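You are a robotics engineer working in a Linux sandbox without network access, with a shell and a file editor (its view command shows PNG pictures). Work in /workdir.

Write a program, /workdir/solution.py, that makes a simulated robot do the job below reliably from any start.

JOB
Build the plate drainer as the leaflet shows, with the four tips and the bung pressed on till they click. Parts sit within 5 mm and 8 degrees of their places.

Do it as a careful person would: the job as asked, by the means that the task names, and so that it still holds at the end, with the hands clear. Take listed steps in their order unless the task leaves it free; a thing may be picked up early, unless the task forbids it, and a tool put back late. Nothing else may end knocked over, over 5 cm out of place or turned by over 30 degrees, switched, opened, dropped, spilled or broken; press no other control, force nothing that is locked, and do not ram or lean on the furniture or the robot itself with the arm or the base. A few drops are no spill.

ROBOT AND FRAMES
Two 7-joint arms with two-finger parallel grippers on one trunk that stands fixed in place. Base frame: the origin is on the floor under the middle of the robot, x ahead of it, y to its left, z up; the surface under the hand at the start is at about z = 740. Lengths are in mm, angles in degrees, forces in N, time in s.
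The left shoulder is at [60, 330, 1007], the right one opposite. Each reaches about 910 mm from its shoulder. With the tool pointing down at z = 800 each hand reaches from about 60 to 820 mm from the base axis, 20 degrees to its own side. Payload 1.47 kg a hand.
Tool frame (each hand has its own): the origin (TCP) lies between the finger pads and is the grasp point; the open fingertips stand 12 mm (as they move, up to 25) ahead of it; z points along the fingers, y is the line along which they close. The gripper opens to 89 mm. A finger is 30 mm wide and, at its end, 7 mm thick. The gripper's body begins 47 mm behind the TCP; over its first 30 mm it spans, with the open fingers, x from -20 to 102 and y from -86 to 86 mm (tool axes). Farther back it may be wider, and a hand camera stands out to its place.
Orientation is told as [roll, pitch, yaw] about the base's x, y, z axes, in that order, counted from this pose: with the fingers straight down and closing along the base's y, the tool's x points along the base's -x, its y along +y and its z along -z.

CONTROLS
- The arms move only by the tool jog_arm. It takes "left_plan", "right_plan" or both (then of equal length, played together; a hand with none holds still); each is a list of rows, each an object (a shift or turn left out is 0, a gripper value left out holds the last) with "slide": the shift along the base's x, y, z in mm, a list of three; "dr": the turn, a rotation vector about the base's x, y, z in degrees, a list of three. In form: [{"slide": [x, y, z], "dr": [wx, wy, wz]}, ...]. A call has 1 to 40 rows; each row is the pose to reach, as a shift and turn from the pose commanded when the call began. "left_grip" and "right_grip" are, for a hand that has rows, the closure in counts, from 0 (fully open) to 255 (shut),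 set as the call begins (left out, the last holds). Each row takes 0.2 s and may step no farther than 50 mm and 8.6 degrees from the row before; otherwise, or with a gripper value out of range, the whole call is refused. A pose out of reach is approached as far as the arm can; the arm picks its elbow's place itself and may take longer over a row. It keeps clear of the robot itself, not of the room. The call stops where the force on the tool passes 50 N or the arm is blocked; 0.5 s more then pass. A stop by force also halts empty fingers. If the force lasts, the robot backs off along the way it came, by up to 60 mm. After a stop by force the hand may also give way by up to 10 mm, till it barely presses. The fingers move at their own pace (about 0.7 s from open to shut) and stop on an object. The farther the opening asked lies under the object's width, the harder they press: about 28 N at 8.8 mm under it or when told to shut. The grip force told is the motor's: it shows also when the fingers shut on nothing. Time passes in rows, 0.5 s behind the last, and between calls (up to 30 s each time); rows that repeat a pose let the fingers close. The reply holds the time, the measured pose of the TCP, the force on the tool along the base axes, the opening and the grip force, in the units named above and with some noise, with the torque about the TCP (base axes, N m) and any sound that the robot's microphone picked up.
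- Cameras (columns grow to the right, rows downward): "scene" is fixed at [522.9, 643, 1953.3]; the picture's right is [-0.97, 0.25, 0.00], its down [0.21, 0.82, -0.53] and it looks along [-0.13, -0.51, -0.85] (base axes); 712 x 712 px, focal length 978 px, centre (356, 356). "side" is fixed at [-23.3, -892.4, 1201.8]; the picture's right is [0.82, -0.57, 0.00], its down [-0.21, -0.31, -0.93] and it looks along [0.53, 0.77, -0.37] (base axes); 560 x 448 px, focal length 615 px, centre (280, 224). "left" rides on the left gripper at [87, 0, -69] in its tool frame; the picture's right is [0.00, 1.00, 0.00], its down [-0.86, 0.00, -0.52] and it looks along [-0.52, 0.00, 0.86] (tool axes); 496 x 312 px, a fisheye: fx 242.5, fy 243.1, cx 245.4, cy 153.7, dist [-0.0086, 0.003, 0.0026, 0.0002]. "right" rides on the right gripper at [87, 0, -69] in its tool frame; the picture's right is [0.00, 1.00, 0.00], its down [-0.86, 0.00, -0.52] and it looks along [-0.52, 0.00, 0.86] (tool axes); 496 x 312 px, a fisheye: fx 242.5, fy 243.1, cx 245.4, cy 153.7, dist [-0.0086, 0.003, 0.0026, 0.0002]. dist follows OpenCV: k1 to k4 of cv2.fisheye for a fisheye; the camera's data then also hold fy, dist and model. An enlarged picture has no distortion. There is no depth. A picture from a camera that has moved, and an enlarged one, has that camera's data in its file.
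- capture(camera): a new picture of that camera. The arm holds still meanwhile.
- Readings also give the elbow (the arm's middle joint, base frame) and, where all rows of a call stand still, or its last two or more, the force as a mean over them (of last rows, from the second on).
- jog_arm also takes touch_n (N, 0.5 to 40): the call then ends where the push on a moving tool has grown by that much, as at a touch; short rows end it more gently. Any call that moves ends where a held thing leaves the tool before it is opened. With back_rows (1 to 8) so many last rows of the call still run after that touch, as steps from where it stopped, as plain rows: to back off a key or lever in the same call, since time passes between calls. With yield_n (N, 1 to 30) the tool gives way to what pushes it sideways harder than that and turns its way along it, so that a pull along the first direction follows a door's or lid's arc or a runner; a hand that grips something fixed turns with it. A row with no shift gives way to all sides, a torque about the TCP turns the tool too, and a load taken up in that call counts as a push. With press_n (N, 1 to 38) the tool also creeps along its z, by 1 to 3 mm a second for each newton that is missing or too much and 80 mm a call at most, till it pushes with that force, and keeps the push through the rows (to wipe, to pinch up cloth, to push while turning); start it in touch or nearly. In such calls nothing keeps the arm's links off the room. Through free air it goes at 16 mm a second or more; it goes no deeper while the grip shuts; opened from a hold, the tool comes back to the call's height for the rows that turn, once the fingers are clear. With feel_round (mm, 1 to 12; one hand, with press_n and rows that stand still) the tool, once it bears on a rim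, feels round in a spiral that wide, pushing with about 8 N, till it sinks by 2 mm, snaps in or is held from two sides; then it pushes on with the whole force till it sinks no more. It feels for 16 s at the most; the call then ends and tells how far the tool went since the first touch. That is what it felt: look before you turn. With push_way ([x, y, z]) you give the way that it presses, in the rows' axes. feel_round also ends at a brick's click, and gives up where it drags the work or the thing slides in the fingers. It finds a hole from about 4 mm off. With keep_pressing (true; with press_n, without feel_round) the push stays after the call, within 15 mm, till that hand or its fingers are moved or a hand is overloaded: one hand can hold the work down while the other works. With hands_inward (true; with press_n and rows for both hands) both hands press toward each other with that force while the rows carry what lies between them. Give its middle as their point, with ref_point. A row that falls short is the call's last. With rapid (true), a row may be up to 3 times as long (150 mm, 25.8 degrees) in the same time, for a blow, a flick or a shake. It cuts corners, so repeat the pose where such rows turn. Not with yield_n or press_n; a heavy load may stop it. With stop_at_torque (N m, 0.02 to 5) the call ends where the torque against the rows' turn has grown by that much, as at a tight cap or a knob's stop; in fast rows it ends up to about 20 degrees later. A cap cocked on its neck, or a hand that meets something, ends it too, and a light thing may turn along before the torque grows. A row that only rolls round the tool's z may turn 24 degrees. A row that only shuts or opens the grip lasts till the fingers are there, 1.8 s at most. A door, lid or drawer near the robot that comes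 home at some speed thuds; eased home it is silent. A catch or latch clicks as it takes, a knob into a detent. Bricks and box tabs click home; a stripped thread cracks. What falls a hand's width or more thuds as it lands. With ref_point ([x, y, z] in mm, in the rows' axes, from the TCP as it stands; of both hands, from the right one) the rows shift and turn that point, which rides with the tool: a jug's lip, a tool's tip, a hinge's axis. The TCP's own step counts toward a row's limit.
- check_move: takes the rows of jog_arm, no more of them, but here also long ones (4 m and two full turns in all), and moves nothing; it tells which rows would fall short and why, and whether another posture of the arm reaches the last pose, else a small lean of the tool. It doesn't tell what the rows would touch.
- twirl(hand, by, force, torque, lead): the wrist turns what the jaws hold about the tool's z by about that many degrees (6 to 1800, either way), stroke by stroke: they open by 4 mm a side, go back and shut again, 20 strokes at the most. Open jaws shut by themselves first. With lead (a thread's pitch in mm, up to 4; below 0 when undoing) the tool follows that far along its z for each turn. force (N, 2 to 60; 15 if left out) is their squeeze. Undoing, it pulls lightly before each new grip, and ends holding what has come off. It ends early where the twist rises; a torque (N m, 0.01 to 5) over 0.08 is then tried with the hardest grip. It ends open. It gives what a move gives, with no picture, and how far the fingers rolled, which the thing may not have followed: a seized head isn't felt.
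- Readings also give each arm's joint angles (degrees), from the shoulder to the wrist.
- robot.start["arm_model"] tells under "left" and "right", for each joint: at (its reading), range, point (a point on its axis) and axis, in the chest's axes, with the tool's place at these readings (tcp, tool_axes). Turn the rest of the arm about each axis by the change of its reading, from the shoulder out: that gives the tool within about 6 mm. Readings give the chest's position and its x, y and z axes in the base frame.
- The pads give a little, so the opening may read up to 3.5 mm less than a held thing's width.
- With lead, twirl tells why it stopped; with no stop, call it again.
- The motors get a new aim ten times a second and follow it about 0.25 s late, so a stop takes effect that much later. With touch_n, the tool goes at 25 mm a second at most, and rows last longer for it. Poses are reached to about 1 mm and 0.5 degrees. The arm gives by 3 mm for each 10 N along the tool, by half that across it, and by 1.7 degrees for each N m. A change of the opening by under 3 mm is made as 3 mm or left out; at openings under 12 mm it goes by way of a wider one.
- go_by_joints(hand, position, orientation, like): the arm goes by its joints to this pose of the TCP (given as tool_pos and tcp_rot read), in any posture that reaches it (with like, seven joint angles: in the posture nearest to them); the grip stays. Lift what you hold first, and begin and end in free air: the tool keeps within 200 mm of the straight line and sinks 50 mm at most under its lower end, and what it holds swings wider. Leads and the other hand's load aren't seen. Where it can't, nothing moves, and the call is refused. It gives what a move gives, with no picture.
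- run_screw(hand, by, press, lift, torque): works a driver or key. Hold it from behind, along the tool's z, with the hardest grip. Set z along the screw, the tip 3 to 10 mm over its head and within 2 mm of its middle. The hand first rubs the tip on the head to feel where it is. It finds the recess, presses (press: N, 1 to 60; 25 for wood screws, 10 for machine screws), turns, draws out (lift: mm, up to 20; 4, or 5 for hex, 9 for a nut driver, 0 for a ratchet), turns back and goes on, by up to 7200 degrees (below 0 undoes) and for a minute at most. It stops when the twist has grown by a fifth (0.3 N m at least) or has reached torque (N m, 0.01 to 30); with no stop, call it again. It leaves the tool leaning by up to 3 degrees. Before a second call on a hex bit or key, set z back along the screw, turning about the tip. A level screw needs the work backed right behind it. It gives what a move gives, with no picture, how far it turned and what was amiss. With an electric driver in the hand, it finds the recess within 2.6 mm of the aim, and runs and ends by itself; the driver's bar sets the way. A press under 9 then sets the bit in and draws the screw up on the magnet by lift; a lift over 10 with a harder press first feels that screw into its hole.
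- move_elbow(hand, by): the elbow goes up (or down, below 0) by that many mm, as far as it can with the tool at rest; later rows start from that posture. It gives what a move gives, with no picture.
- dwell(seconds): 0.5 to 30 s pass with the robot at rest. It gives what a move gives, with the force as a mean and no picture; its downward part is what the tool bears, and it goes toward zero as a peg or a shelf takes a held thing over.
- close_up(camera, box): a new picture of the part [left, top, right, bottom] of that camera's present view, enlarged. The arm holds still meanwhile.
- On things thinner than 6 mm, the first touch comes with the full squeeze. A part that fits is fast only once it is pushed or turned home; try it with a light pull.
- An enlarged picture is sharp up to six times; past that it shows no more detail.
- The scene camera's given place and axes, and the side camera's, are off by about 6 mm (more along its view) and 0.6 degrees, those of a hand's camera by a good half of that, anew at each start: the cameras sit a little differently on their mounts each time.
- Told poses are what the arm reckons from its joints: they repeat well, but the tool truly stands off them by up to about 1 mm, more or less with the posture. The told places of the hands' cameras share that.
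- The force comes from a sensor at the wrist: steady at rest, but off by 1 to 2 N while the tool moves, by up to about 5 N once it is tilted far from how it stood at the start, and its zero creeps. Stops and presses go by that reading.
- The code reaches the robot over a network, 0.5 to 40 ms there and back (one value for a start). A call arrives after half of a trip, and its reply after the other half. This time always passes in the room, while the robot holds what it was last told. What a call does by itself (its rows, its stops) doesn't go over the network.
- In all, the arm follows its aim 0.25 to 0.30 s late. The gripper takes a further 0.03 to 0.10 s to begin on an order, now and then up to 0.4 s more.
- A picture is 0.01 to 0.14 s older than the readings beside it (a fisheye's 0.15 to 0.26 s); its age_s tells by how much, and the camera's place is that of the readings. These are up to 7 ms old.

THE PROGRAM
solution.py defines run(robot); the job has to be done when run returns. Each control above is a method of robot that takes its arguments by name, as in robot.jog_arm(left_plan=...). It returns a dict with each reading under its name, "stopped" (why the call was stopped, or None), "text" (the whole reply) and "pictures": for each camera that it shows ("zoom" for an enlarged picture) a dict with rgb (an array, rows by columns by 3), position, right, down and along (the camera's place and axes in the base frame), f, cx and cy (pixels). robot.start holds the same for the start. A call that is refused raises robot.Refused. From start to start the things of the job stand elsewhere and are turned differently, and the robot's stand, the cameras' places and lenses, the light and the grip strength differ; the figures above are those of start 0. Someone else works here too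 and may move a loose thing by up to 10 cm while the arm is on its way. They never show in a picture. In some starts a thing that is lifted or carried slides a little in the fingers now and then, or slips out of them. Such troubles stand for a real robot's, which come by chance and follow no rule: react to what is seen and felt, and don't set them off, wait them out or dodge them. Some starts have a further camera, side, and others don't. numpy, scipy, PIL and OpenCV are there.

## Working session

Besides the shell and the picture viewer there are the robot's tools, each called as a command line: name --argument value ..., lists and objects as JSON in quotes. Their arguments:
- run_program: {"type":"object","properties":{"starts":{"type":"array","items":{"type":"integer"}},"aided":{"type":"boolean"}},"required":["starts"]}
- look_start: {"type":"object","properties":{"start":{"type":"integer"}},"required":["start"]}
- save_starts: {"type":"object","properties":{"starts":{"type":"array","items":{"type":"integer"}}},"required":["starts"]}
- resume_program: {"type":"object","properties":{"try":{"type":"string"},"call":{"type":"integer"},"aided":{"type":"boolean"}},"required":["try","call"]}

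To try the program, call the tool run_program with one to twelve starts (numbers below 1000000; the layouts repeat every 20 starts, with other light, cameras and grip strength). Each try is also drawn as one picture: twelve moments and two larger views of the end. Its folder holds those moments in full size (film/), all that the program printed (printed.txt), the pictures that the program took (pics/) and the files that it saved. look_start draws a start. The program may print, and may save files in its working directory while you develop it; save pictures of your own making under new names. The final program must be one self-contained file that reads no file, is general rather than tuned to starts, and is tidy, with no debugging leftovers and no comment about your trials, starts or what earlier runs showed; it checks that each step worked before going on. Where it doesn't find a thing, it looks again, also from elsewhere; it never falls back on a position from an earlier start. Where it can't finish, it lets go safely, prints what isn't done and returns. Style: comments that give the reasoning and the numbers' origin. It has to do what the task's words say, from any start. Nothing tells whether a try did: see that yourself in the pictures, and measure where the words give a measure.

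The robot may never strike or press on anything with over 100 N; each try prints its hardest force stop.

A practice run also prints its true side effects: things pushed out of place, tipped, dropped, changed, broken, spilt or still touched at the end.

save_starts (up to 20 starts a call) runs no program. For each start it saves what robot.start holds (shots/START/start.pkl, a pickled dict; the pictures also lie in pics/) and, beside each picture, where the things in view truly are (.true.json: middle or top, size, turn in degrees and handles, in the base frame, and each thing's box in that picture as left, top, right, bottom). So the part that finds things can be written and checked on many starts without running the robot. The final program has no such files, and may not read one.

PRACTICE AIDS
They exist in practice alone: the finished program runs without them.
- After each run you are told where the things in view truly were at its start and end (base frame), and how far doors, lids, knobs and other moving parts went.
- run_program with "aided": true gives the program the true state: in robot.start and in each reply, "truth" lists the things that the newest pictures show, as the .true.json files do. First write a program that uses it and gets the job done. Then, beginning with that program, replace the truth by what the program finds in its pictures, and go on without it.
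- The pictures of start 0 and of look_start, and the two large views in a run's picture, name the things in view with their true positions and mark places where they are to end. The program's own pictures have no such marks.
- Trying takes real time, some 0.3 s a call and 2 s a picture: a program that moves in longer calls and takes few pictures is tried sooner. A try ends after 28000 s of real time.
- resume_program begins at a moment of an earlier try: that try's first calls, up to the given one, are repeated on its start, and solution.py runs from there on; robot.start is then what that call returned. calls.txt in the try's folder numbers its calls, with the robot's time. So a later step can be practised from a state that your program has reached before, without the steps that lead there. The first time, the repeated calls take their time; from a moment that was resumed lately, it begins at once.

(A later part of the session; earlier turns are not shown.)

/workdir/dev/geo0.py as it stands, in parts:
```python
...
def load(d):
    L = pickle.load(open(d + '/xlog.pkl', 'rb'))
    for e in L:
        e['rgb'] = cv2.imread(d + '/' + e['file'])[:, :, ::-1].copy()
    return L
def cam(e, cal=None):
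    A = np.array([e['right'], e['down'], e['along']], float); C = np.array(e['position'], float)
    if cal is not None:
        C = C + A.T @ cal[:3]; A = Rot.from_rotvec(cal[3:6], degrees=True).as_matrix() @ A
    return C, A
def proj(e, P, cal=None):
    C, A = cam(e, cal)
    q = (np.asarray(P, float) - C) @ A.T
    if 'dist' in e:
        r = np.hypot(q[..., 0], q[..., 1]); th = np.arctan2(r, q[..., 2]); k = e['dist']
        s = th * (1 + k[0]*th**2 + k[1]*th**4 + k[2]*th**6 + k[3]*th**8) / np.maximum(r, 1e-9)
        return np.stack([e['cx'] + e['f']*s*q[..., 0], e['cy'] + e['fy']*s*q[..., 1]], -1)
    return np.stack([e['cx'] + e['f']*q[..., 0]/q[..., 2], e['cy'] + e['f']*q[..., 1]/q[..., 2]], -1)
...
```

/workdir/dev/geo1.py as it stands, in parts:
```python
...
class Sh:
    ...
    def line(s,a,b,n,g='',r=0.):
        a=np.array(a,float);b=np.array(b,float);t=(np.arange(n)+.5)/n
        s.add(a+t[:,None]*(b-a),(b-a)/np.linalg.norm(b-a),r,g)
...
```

View /workdir/tmp/a.png

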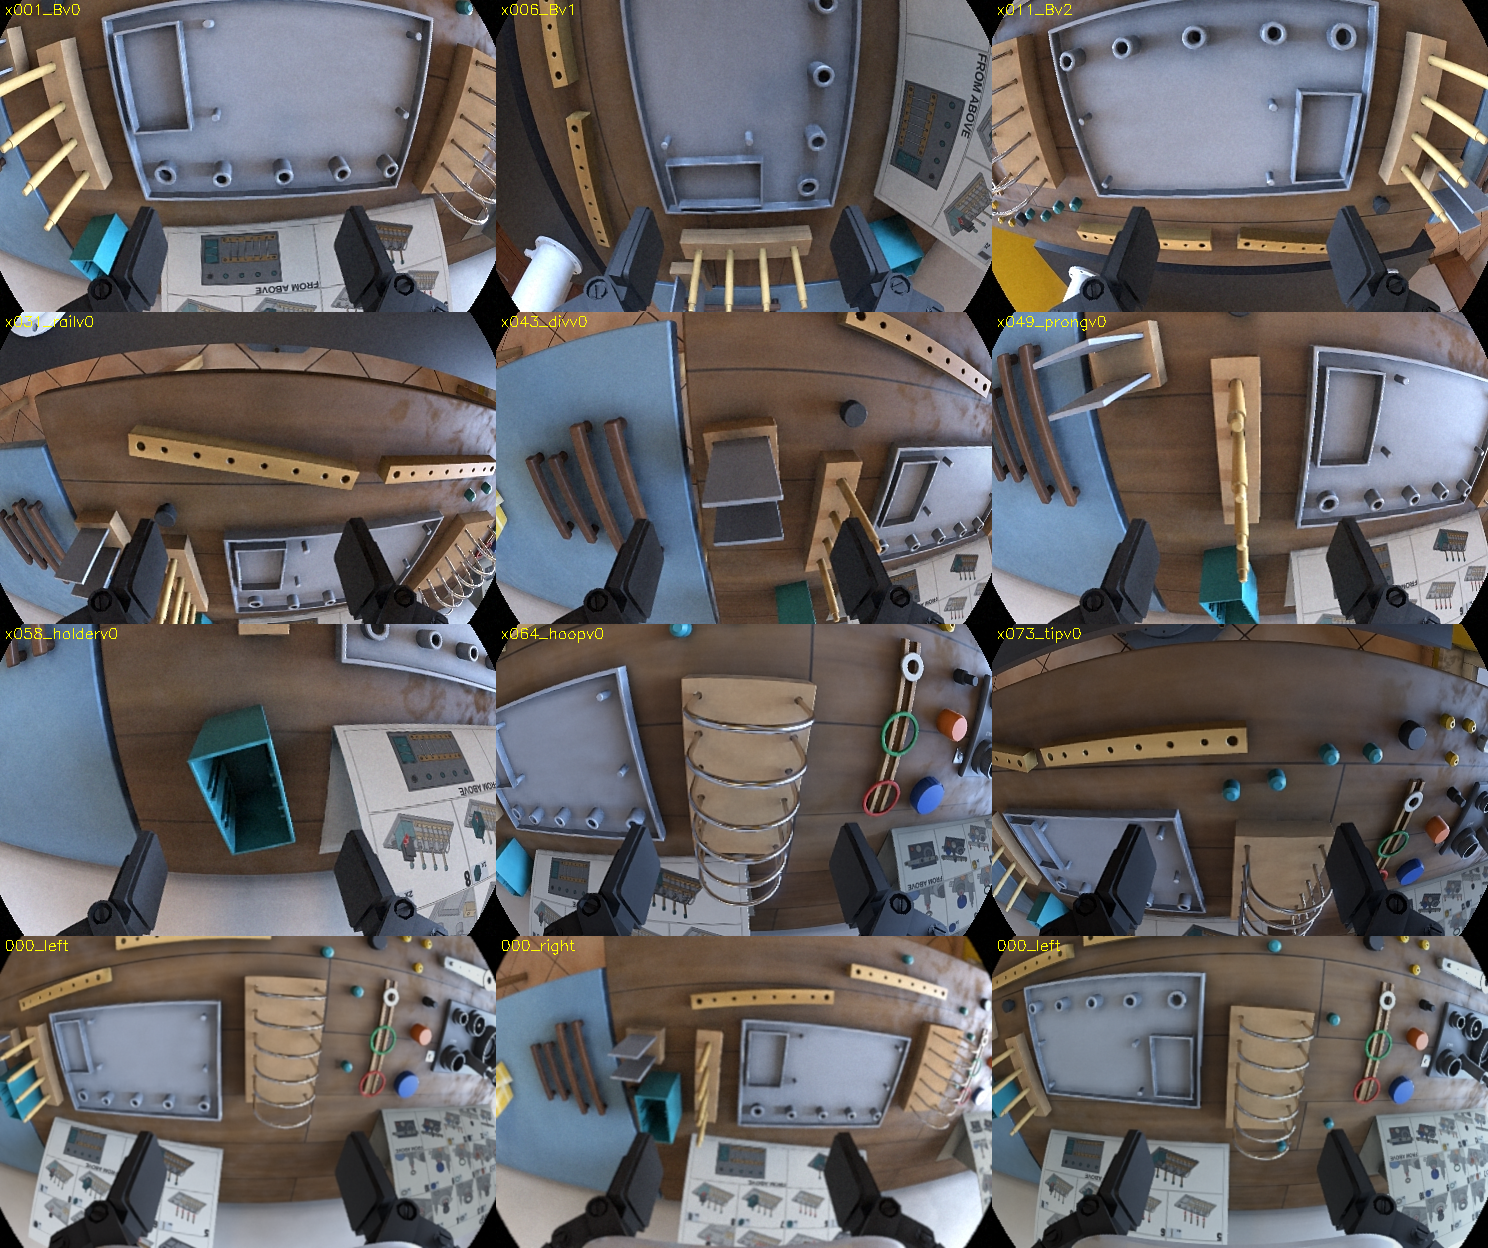

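View /workdir/tmp/b.png

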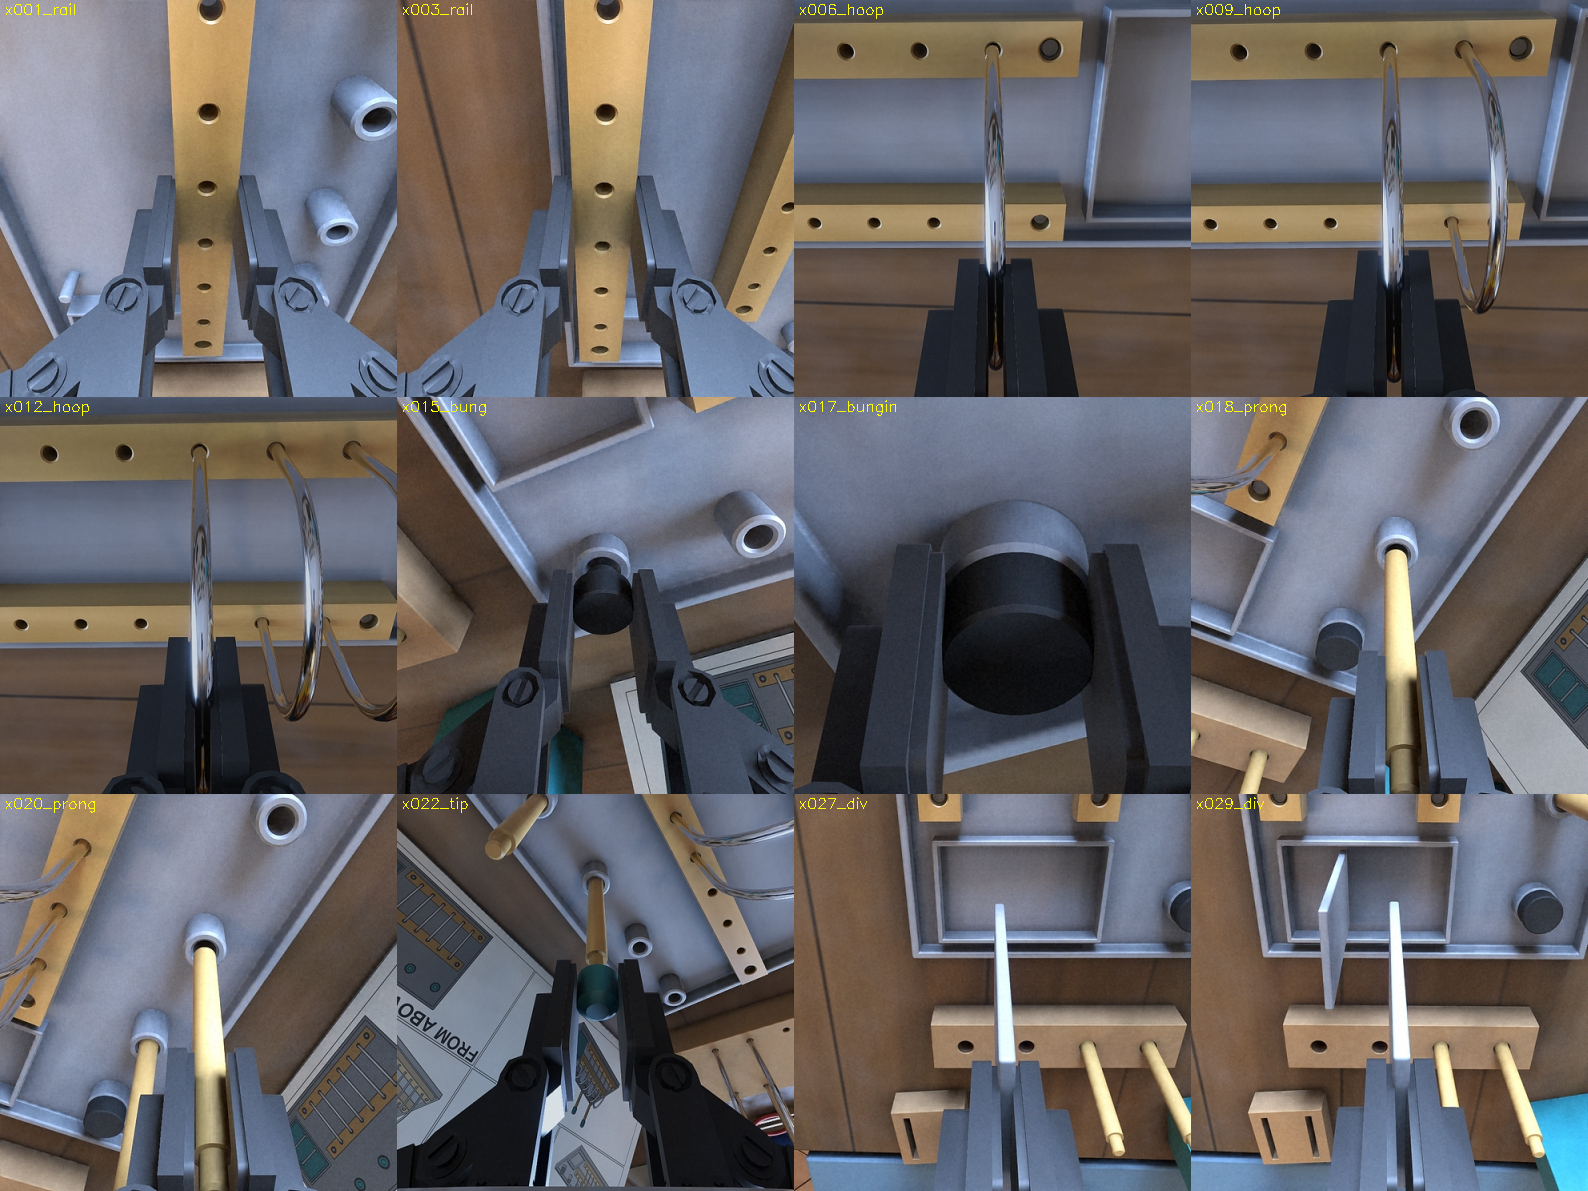

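```bash
cd /workdir && ls runs/006_start4/pics | head -6; head -5 runs/006_start4/calls.txt | cut -c1-200; cat runs/006_start4/pics/$(ls runs/006_start4/pics | grep json | head -1); echo; cat > tmp/u1.py <<'E'
import sys; sys.path.insert(0,'dev')
from geo0 import *
np.set_printoptions(suppress=True,precision=3,linewidth=150)
for d in ('runs/004_start4','runs/005_start8'):
  L=pickle.load(open(d+'/xlog.pkl','rb'))
  a=np.radians(31.15);A0=np.array([[0,1,0],[-np.cos(a),0,-np.sin(a)],[-np.sin(a),0,np.cos(a)]])
  for h in('left','right'):
    D=[]
    for e in L:
        if e['hand']!=h: continue
        p,R=e['tool'];C,A=cam(e)
        D.append(np.r_[C-p-R@[86.65,0,-68.8],Rot.from_matrix(A@R@A0.T).as_rotvec(degrees=True)])
    D=np.array(D);print(h,D.mean(0),D.std(0))
print(L[0]['right'],L[0]['position'],{k:v for k,v in L[0].items() if k not in('tool',)})
# gripper bulk
from scipy.spatial.transform import Rotation as Rot
ims=[]
for st,c,h in((5,'scene','right'),(5,'scene','left'),(7,'scene','right'),(7,'scene','left'),(4,'scene','right'),(0,'side','right'),(0,'side','left'),(6,'scene','left')):
    s=pickle.load(open('shots/%d/start.pkl'%st,'rb'));e=s['pictures'][c]
    p=np.array(s[h+'_tool_pos']);R=Rot.from_euler('xyz',s[h+'_tcp_rot'],degrees=True).as_matrix()@np.diag([-1,1,-1.])
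    u=proj(e,p+R@[0,0,-80]);sc=400/(e['f']*300/np.linalg.norm(p-e['position']))
    M=np.array([[sc,0,200-sc*u[0]],[0,sc,200-sc*u[1]]]);im=cv2.warpAffine(e['rgb'][:,:,::-1],M,(400,400),flags=cv2.INTER_CUBIC)
    for b,col in(((72,102,-20,20,-90,-47),(0,0,255)),((-75,-35,-25,25,-150,-95),(0,255,0)),((-38,38,-50,50,-150,-70),(255,0,0)),((-20,20,-86,86,-77,-32),(0,255,255))):
        V=np.array([[b[i],b[2+j],b[4+k]] for i in(0,1) for j in(0,1) for k in(0,1)]);q=(proj(e,p+V@R.T)-u)*sc+200
        for i in range(8):
            for m in(1,2,4):
                if not i&m: cv2.line(im,tuple(q[i].astype(int)),tuple(q[i|m].astype(int)),col,1,cv2.LINE_AA)
    ims.append(im)
cv2.imwrite('tmp/a.png',np.vstack([np.hstack(ims[:4]),np.hstack(ims[4:])]))
E
python3 tmp/u1.py
```

```text
000_left.json
000_left.png
000_right.json
000_right.png
000_scene.json
000_scene.png
1 0.1 s close_up
2 2.6 s jog_arm
3 6.2 s jog_arm
4 7.7 s jog_arm
5 9.5 s jog_arm
{"position": [412.0, 352.8, 1047.5], "right": [-0.0013, 1.0, -0.0006], "down": [0.8563, 0.0015, 0.5165], "along": [0.5165, 0.0002, -0.8563], "f": 242.5, "cx": 245.4, "cy": 153.7, "fy": 243.1, "dist": [-0.0086, 0.003, 0.0026, 0.0002], "model": "fisheye", "age_s": 0.223}
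left [ 0.18  -0.946  0.2   -0.052 -0.003  0.079] [0.171 0.178 0.156 0.038 0.033 0.029]
right [ 0.924 -0.537 -0.01  -0.007 -0.012  0.076] [0.17  0.136 0.14  0.057 0.036 0.037]
left [-0.097 -1.253  0.159  0.001  0.02  -0.044] [0.095 0.147 0.084 0.015 0.023 0.047]
right [ 0.788 -0.993 -0.195 -0.023 -0.008 -0.038] [0.144 0.219 0.235 0.039 0.029 0.029]
[-0.001  1.    -0.001] [354.1 103.6 968.4] {'position': array([354.1, 103.6, 968.4]), 'right': array([-0.001,  1.   , -0.001]), 'down': array([0.857, 0.001, 0.515]), 'along': array([ 0.515, -0.   , -0.857]), 'f': 349.0, 'cx': 52.2, 'cy': 340.1, 'age_s': 0.165, 'tag': 'rbase0', 'hand': 'right', 'file': 'x001_rbase0.png', 'opening': 88.8, 'joints': [34.6, 24.9, 16.9, 96.3, -8.0, 60.1, -126.1]}
```

View /workdir/tmp/a.png

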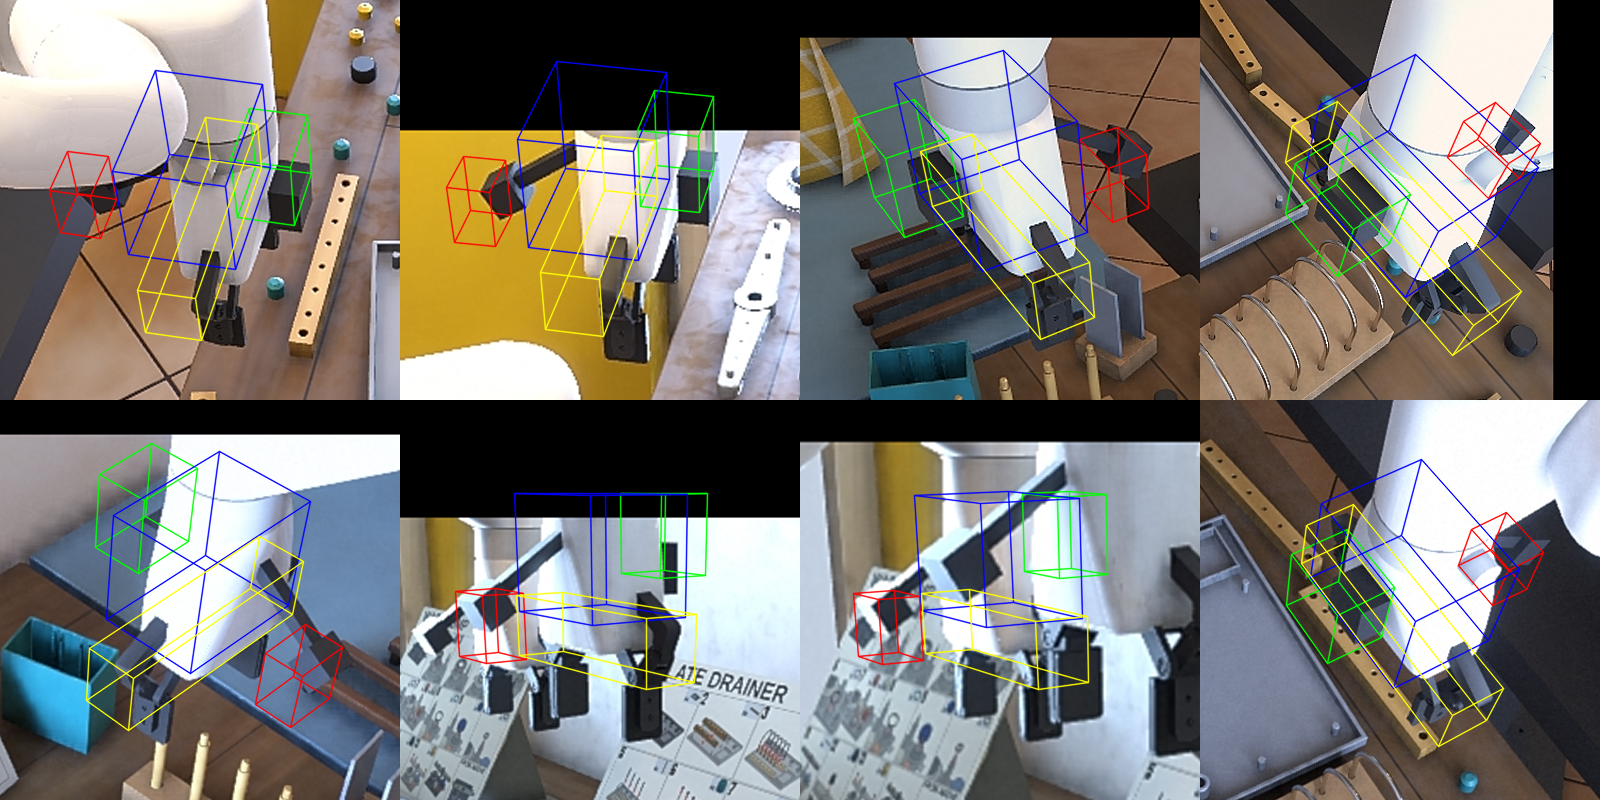

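```bash
cd /workdir && python3 -c "
import pickle
x=pickle.load(open('tmp/basefit.pkl','rb'));print({k:round(float(v),2) for k,v in x.items() if k[0]!='_'})
"; python3 tmp/t3.py 2>&1 | grep -v "^{" | cut -c1-330; python3 tmp/t7.py 2>&1 | grep "x=" | cut -c1-250; python3 tmp/t5.py | head -1; cp shots/4/pics/000_scene.png tmp/b.png; cat shots/4/pics/000_scene.json; cat shots/5/pics/000_scene.json
```

```text
{'x': 469.08, 'y': 16.44, 'z': 740.75, 'yaw': -87.49, 'a': 159.99, 'b': 106.0, 'h': 15.29, 'w': 4.58, 'fl': 4.9, 's0': -132.73, 's1': -68.57, 's2': -4.55, 's3': 59.5, 'sv': 67.85, 'sh': 27.73, 'sc': 1.0, 'sr': 5.89, 'sR': 9.5, 'du': 124.28, 'dv': 68.13, 'dh': 16.74, 'dr': 7.43, 'dR': 12.97, 'pu0': -136.24, 'pu1': 60.25, 'pv0': -82.13, 'pv1': 2.05, 'pr': 4.01, 'ph': 22.06, 'pt': 3.19, 'ku0': 87.14, 'ku1': 146.01, 'kv0': -85.74, 'kv1': 13.14, 'kh': 17.74, 'kw': 2.1, 'c0': -3.82, 'c1': -4.5, 'c2': 1.44, 'c3': -0.07, 'c4': -0.24, 'c5': -0.12}
===== ['railend0', 'railend1', 'railend2', 'rail0', 'rail1', 'rail2']
n 1483 median |r| px 0.21
x=264.48(0.15), y=-120.91(0.17), yaw=-100.49(0.03), a=110.46(0.18), b=11.02(0.03), h=20.74(0.26), e=97.86(0.16), ch=0.80(3.00), R=4.60(3.00), R2=4.46(0.06), p=29.96(0.05), r=3.00(3.00), r2=2.96(0.04)
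===== ['holder0', 'holder1', 'holder2']
n 627 median |r| px 0.40
x=681.12(0.18), y=-220.43(0.17), yaw=106.09(0.08), a=27.90(0.08), b=47.74(0.10), h=86.52(0.27), w=2.65(0.07)
===== ['div0', 'div1', 'div2']
n 523 median |r| px 0.33
x=379.83(0.18), y=-313.96(0.17), yaw=-83.50(0.11), a=32.04(0.14), b=29.98(0.12), h=22.16(0.42), c0=-17.88(0.12), c1=18.15(0.12), w=23.96(0.09), t=1.89(0.04), H=104.37(0.23)
===== ['prong1', 'ptop1', 'prong0', 'prong2', 'ptop0', 'ptop2']
n 1245 median |r| px 0.22
x=472.71(0.16), y=-211.30(0.16), yaw=-87.69(0.03), a=19.99(0.06), b=89.98(0.22), h=24.46(0.40), p=44.11(0.09), R=5.03(0.02), r=3.43(0.04), sh=107.70(2.12), ch=0.80(2.12), H=116.93(0.20), rt=2.39(0.03), hr=4.97(0.14)
===== ['hoop0', 'hoopn1', 'hoopn0', 'hoop1', 'hoop2', 'hoopn2']
n 3839 median |r| px 0.35
x=473.86(0.25), y=283.32(0.21), yaw=-3.19(0.03), a=100.10(0.27), b=55.71(0.16), h=26.62(0.51), p=34.09(0.09), R=42.08(0.11), r=2.38(0.02), H=106.68(0.32), hr=3.52(0.05)
x=336.45(0.18), y=-211.30(0.19), H=21.21(0.23), Rt=11.31(0.07), R=12.02(0.04), h=7.98(0.29), c=1.00(0.15), r=8.02(0.24)
x=326.86(0.20), y=229.75(0.23), H=16.61(0.40), rt=4.21(0.06), R=8.09(0.06), h=13.55(0.40), c=-1.69(0.48)
{'do0': -0.92, 'do4': 0.26, 'do9': 0.53, 'zt9': 12.76, 'zt4': 25.05, 'zt0': 25.01, 'pa': 0.65, 'pw': 15.45, 'w': 15.45, 'th': 7.03, 'rc': 3.0, 'rw': 7.26, 'rt': 14.1, 'ra': 11.02, 'sgn': 0.0, 'sg': -1.0}
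{"position": [21.1, 446.6, 1625.4], "right": [-0.6928, -0.7211, 0.0], "down": [-0.5909, 0.5676, -0.5733], "along": [0.4134, -0.3972, -0.8193], "f": 821.1, "cx": 356.0, "cy": 356.0, "age_s": 0.022}{"position": [707.4, -845.1, 1828.2], "right": [0.9826, 0.1858, 0.0], "down": [0.1428, -0.7548, -0.6402], "along": [-0.119, 0.6291, -0.7682], "f": 978.1, "cx": 356.0, "cy": 356.0, "age_s": 0.02}
```

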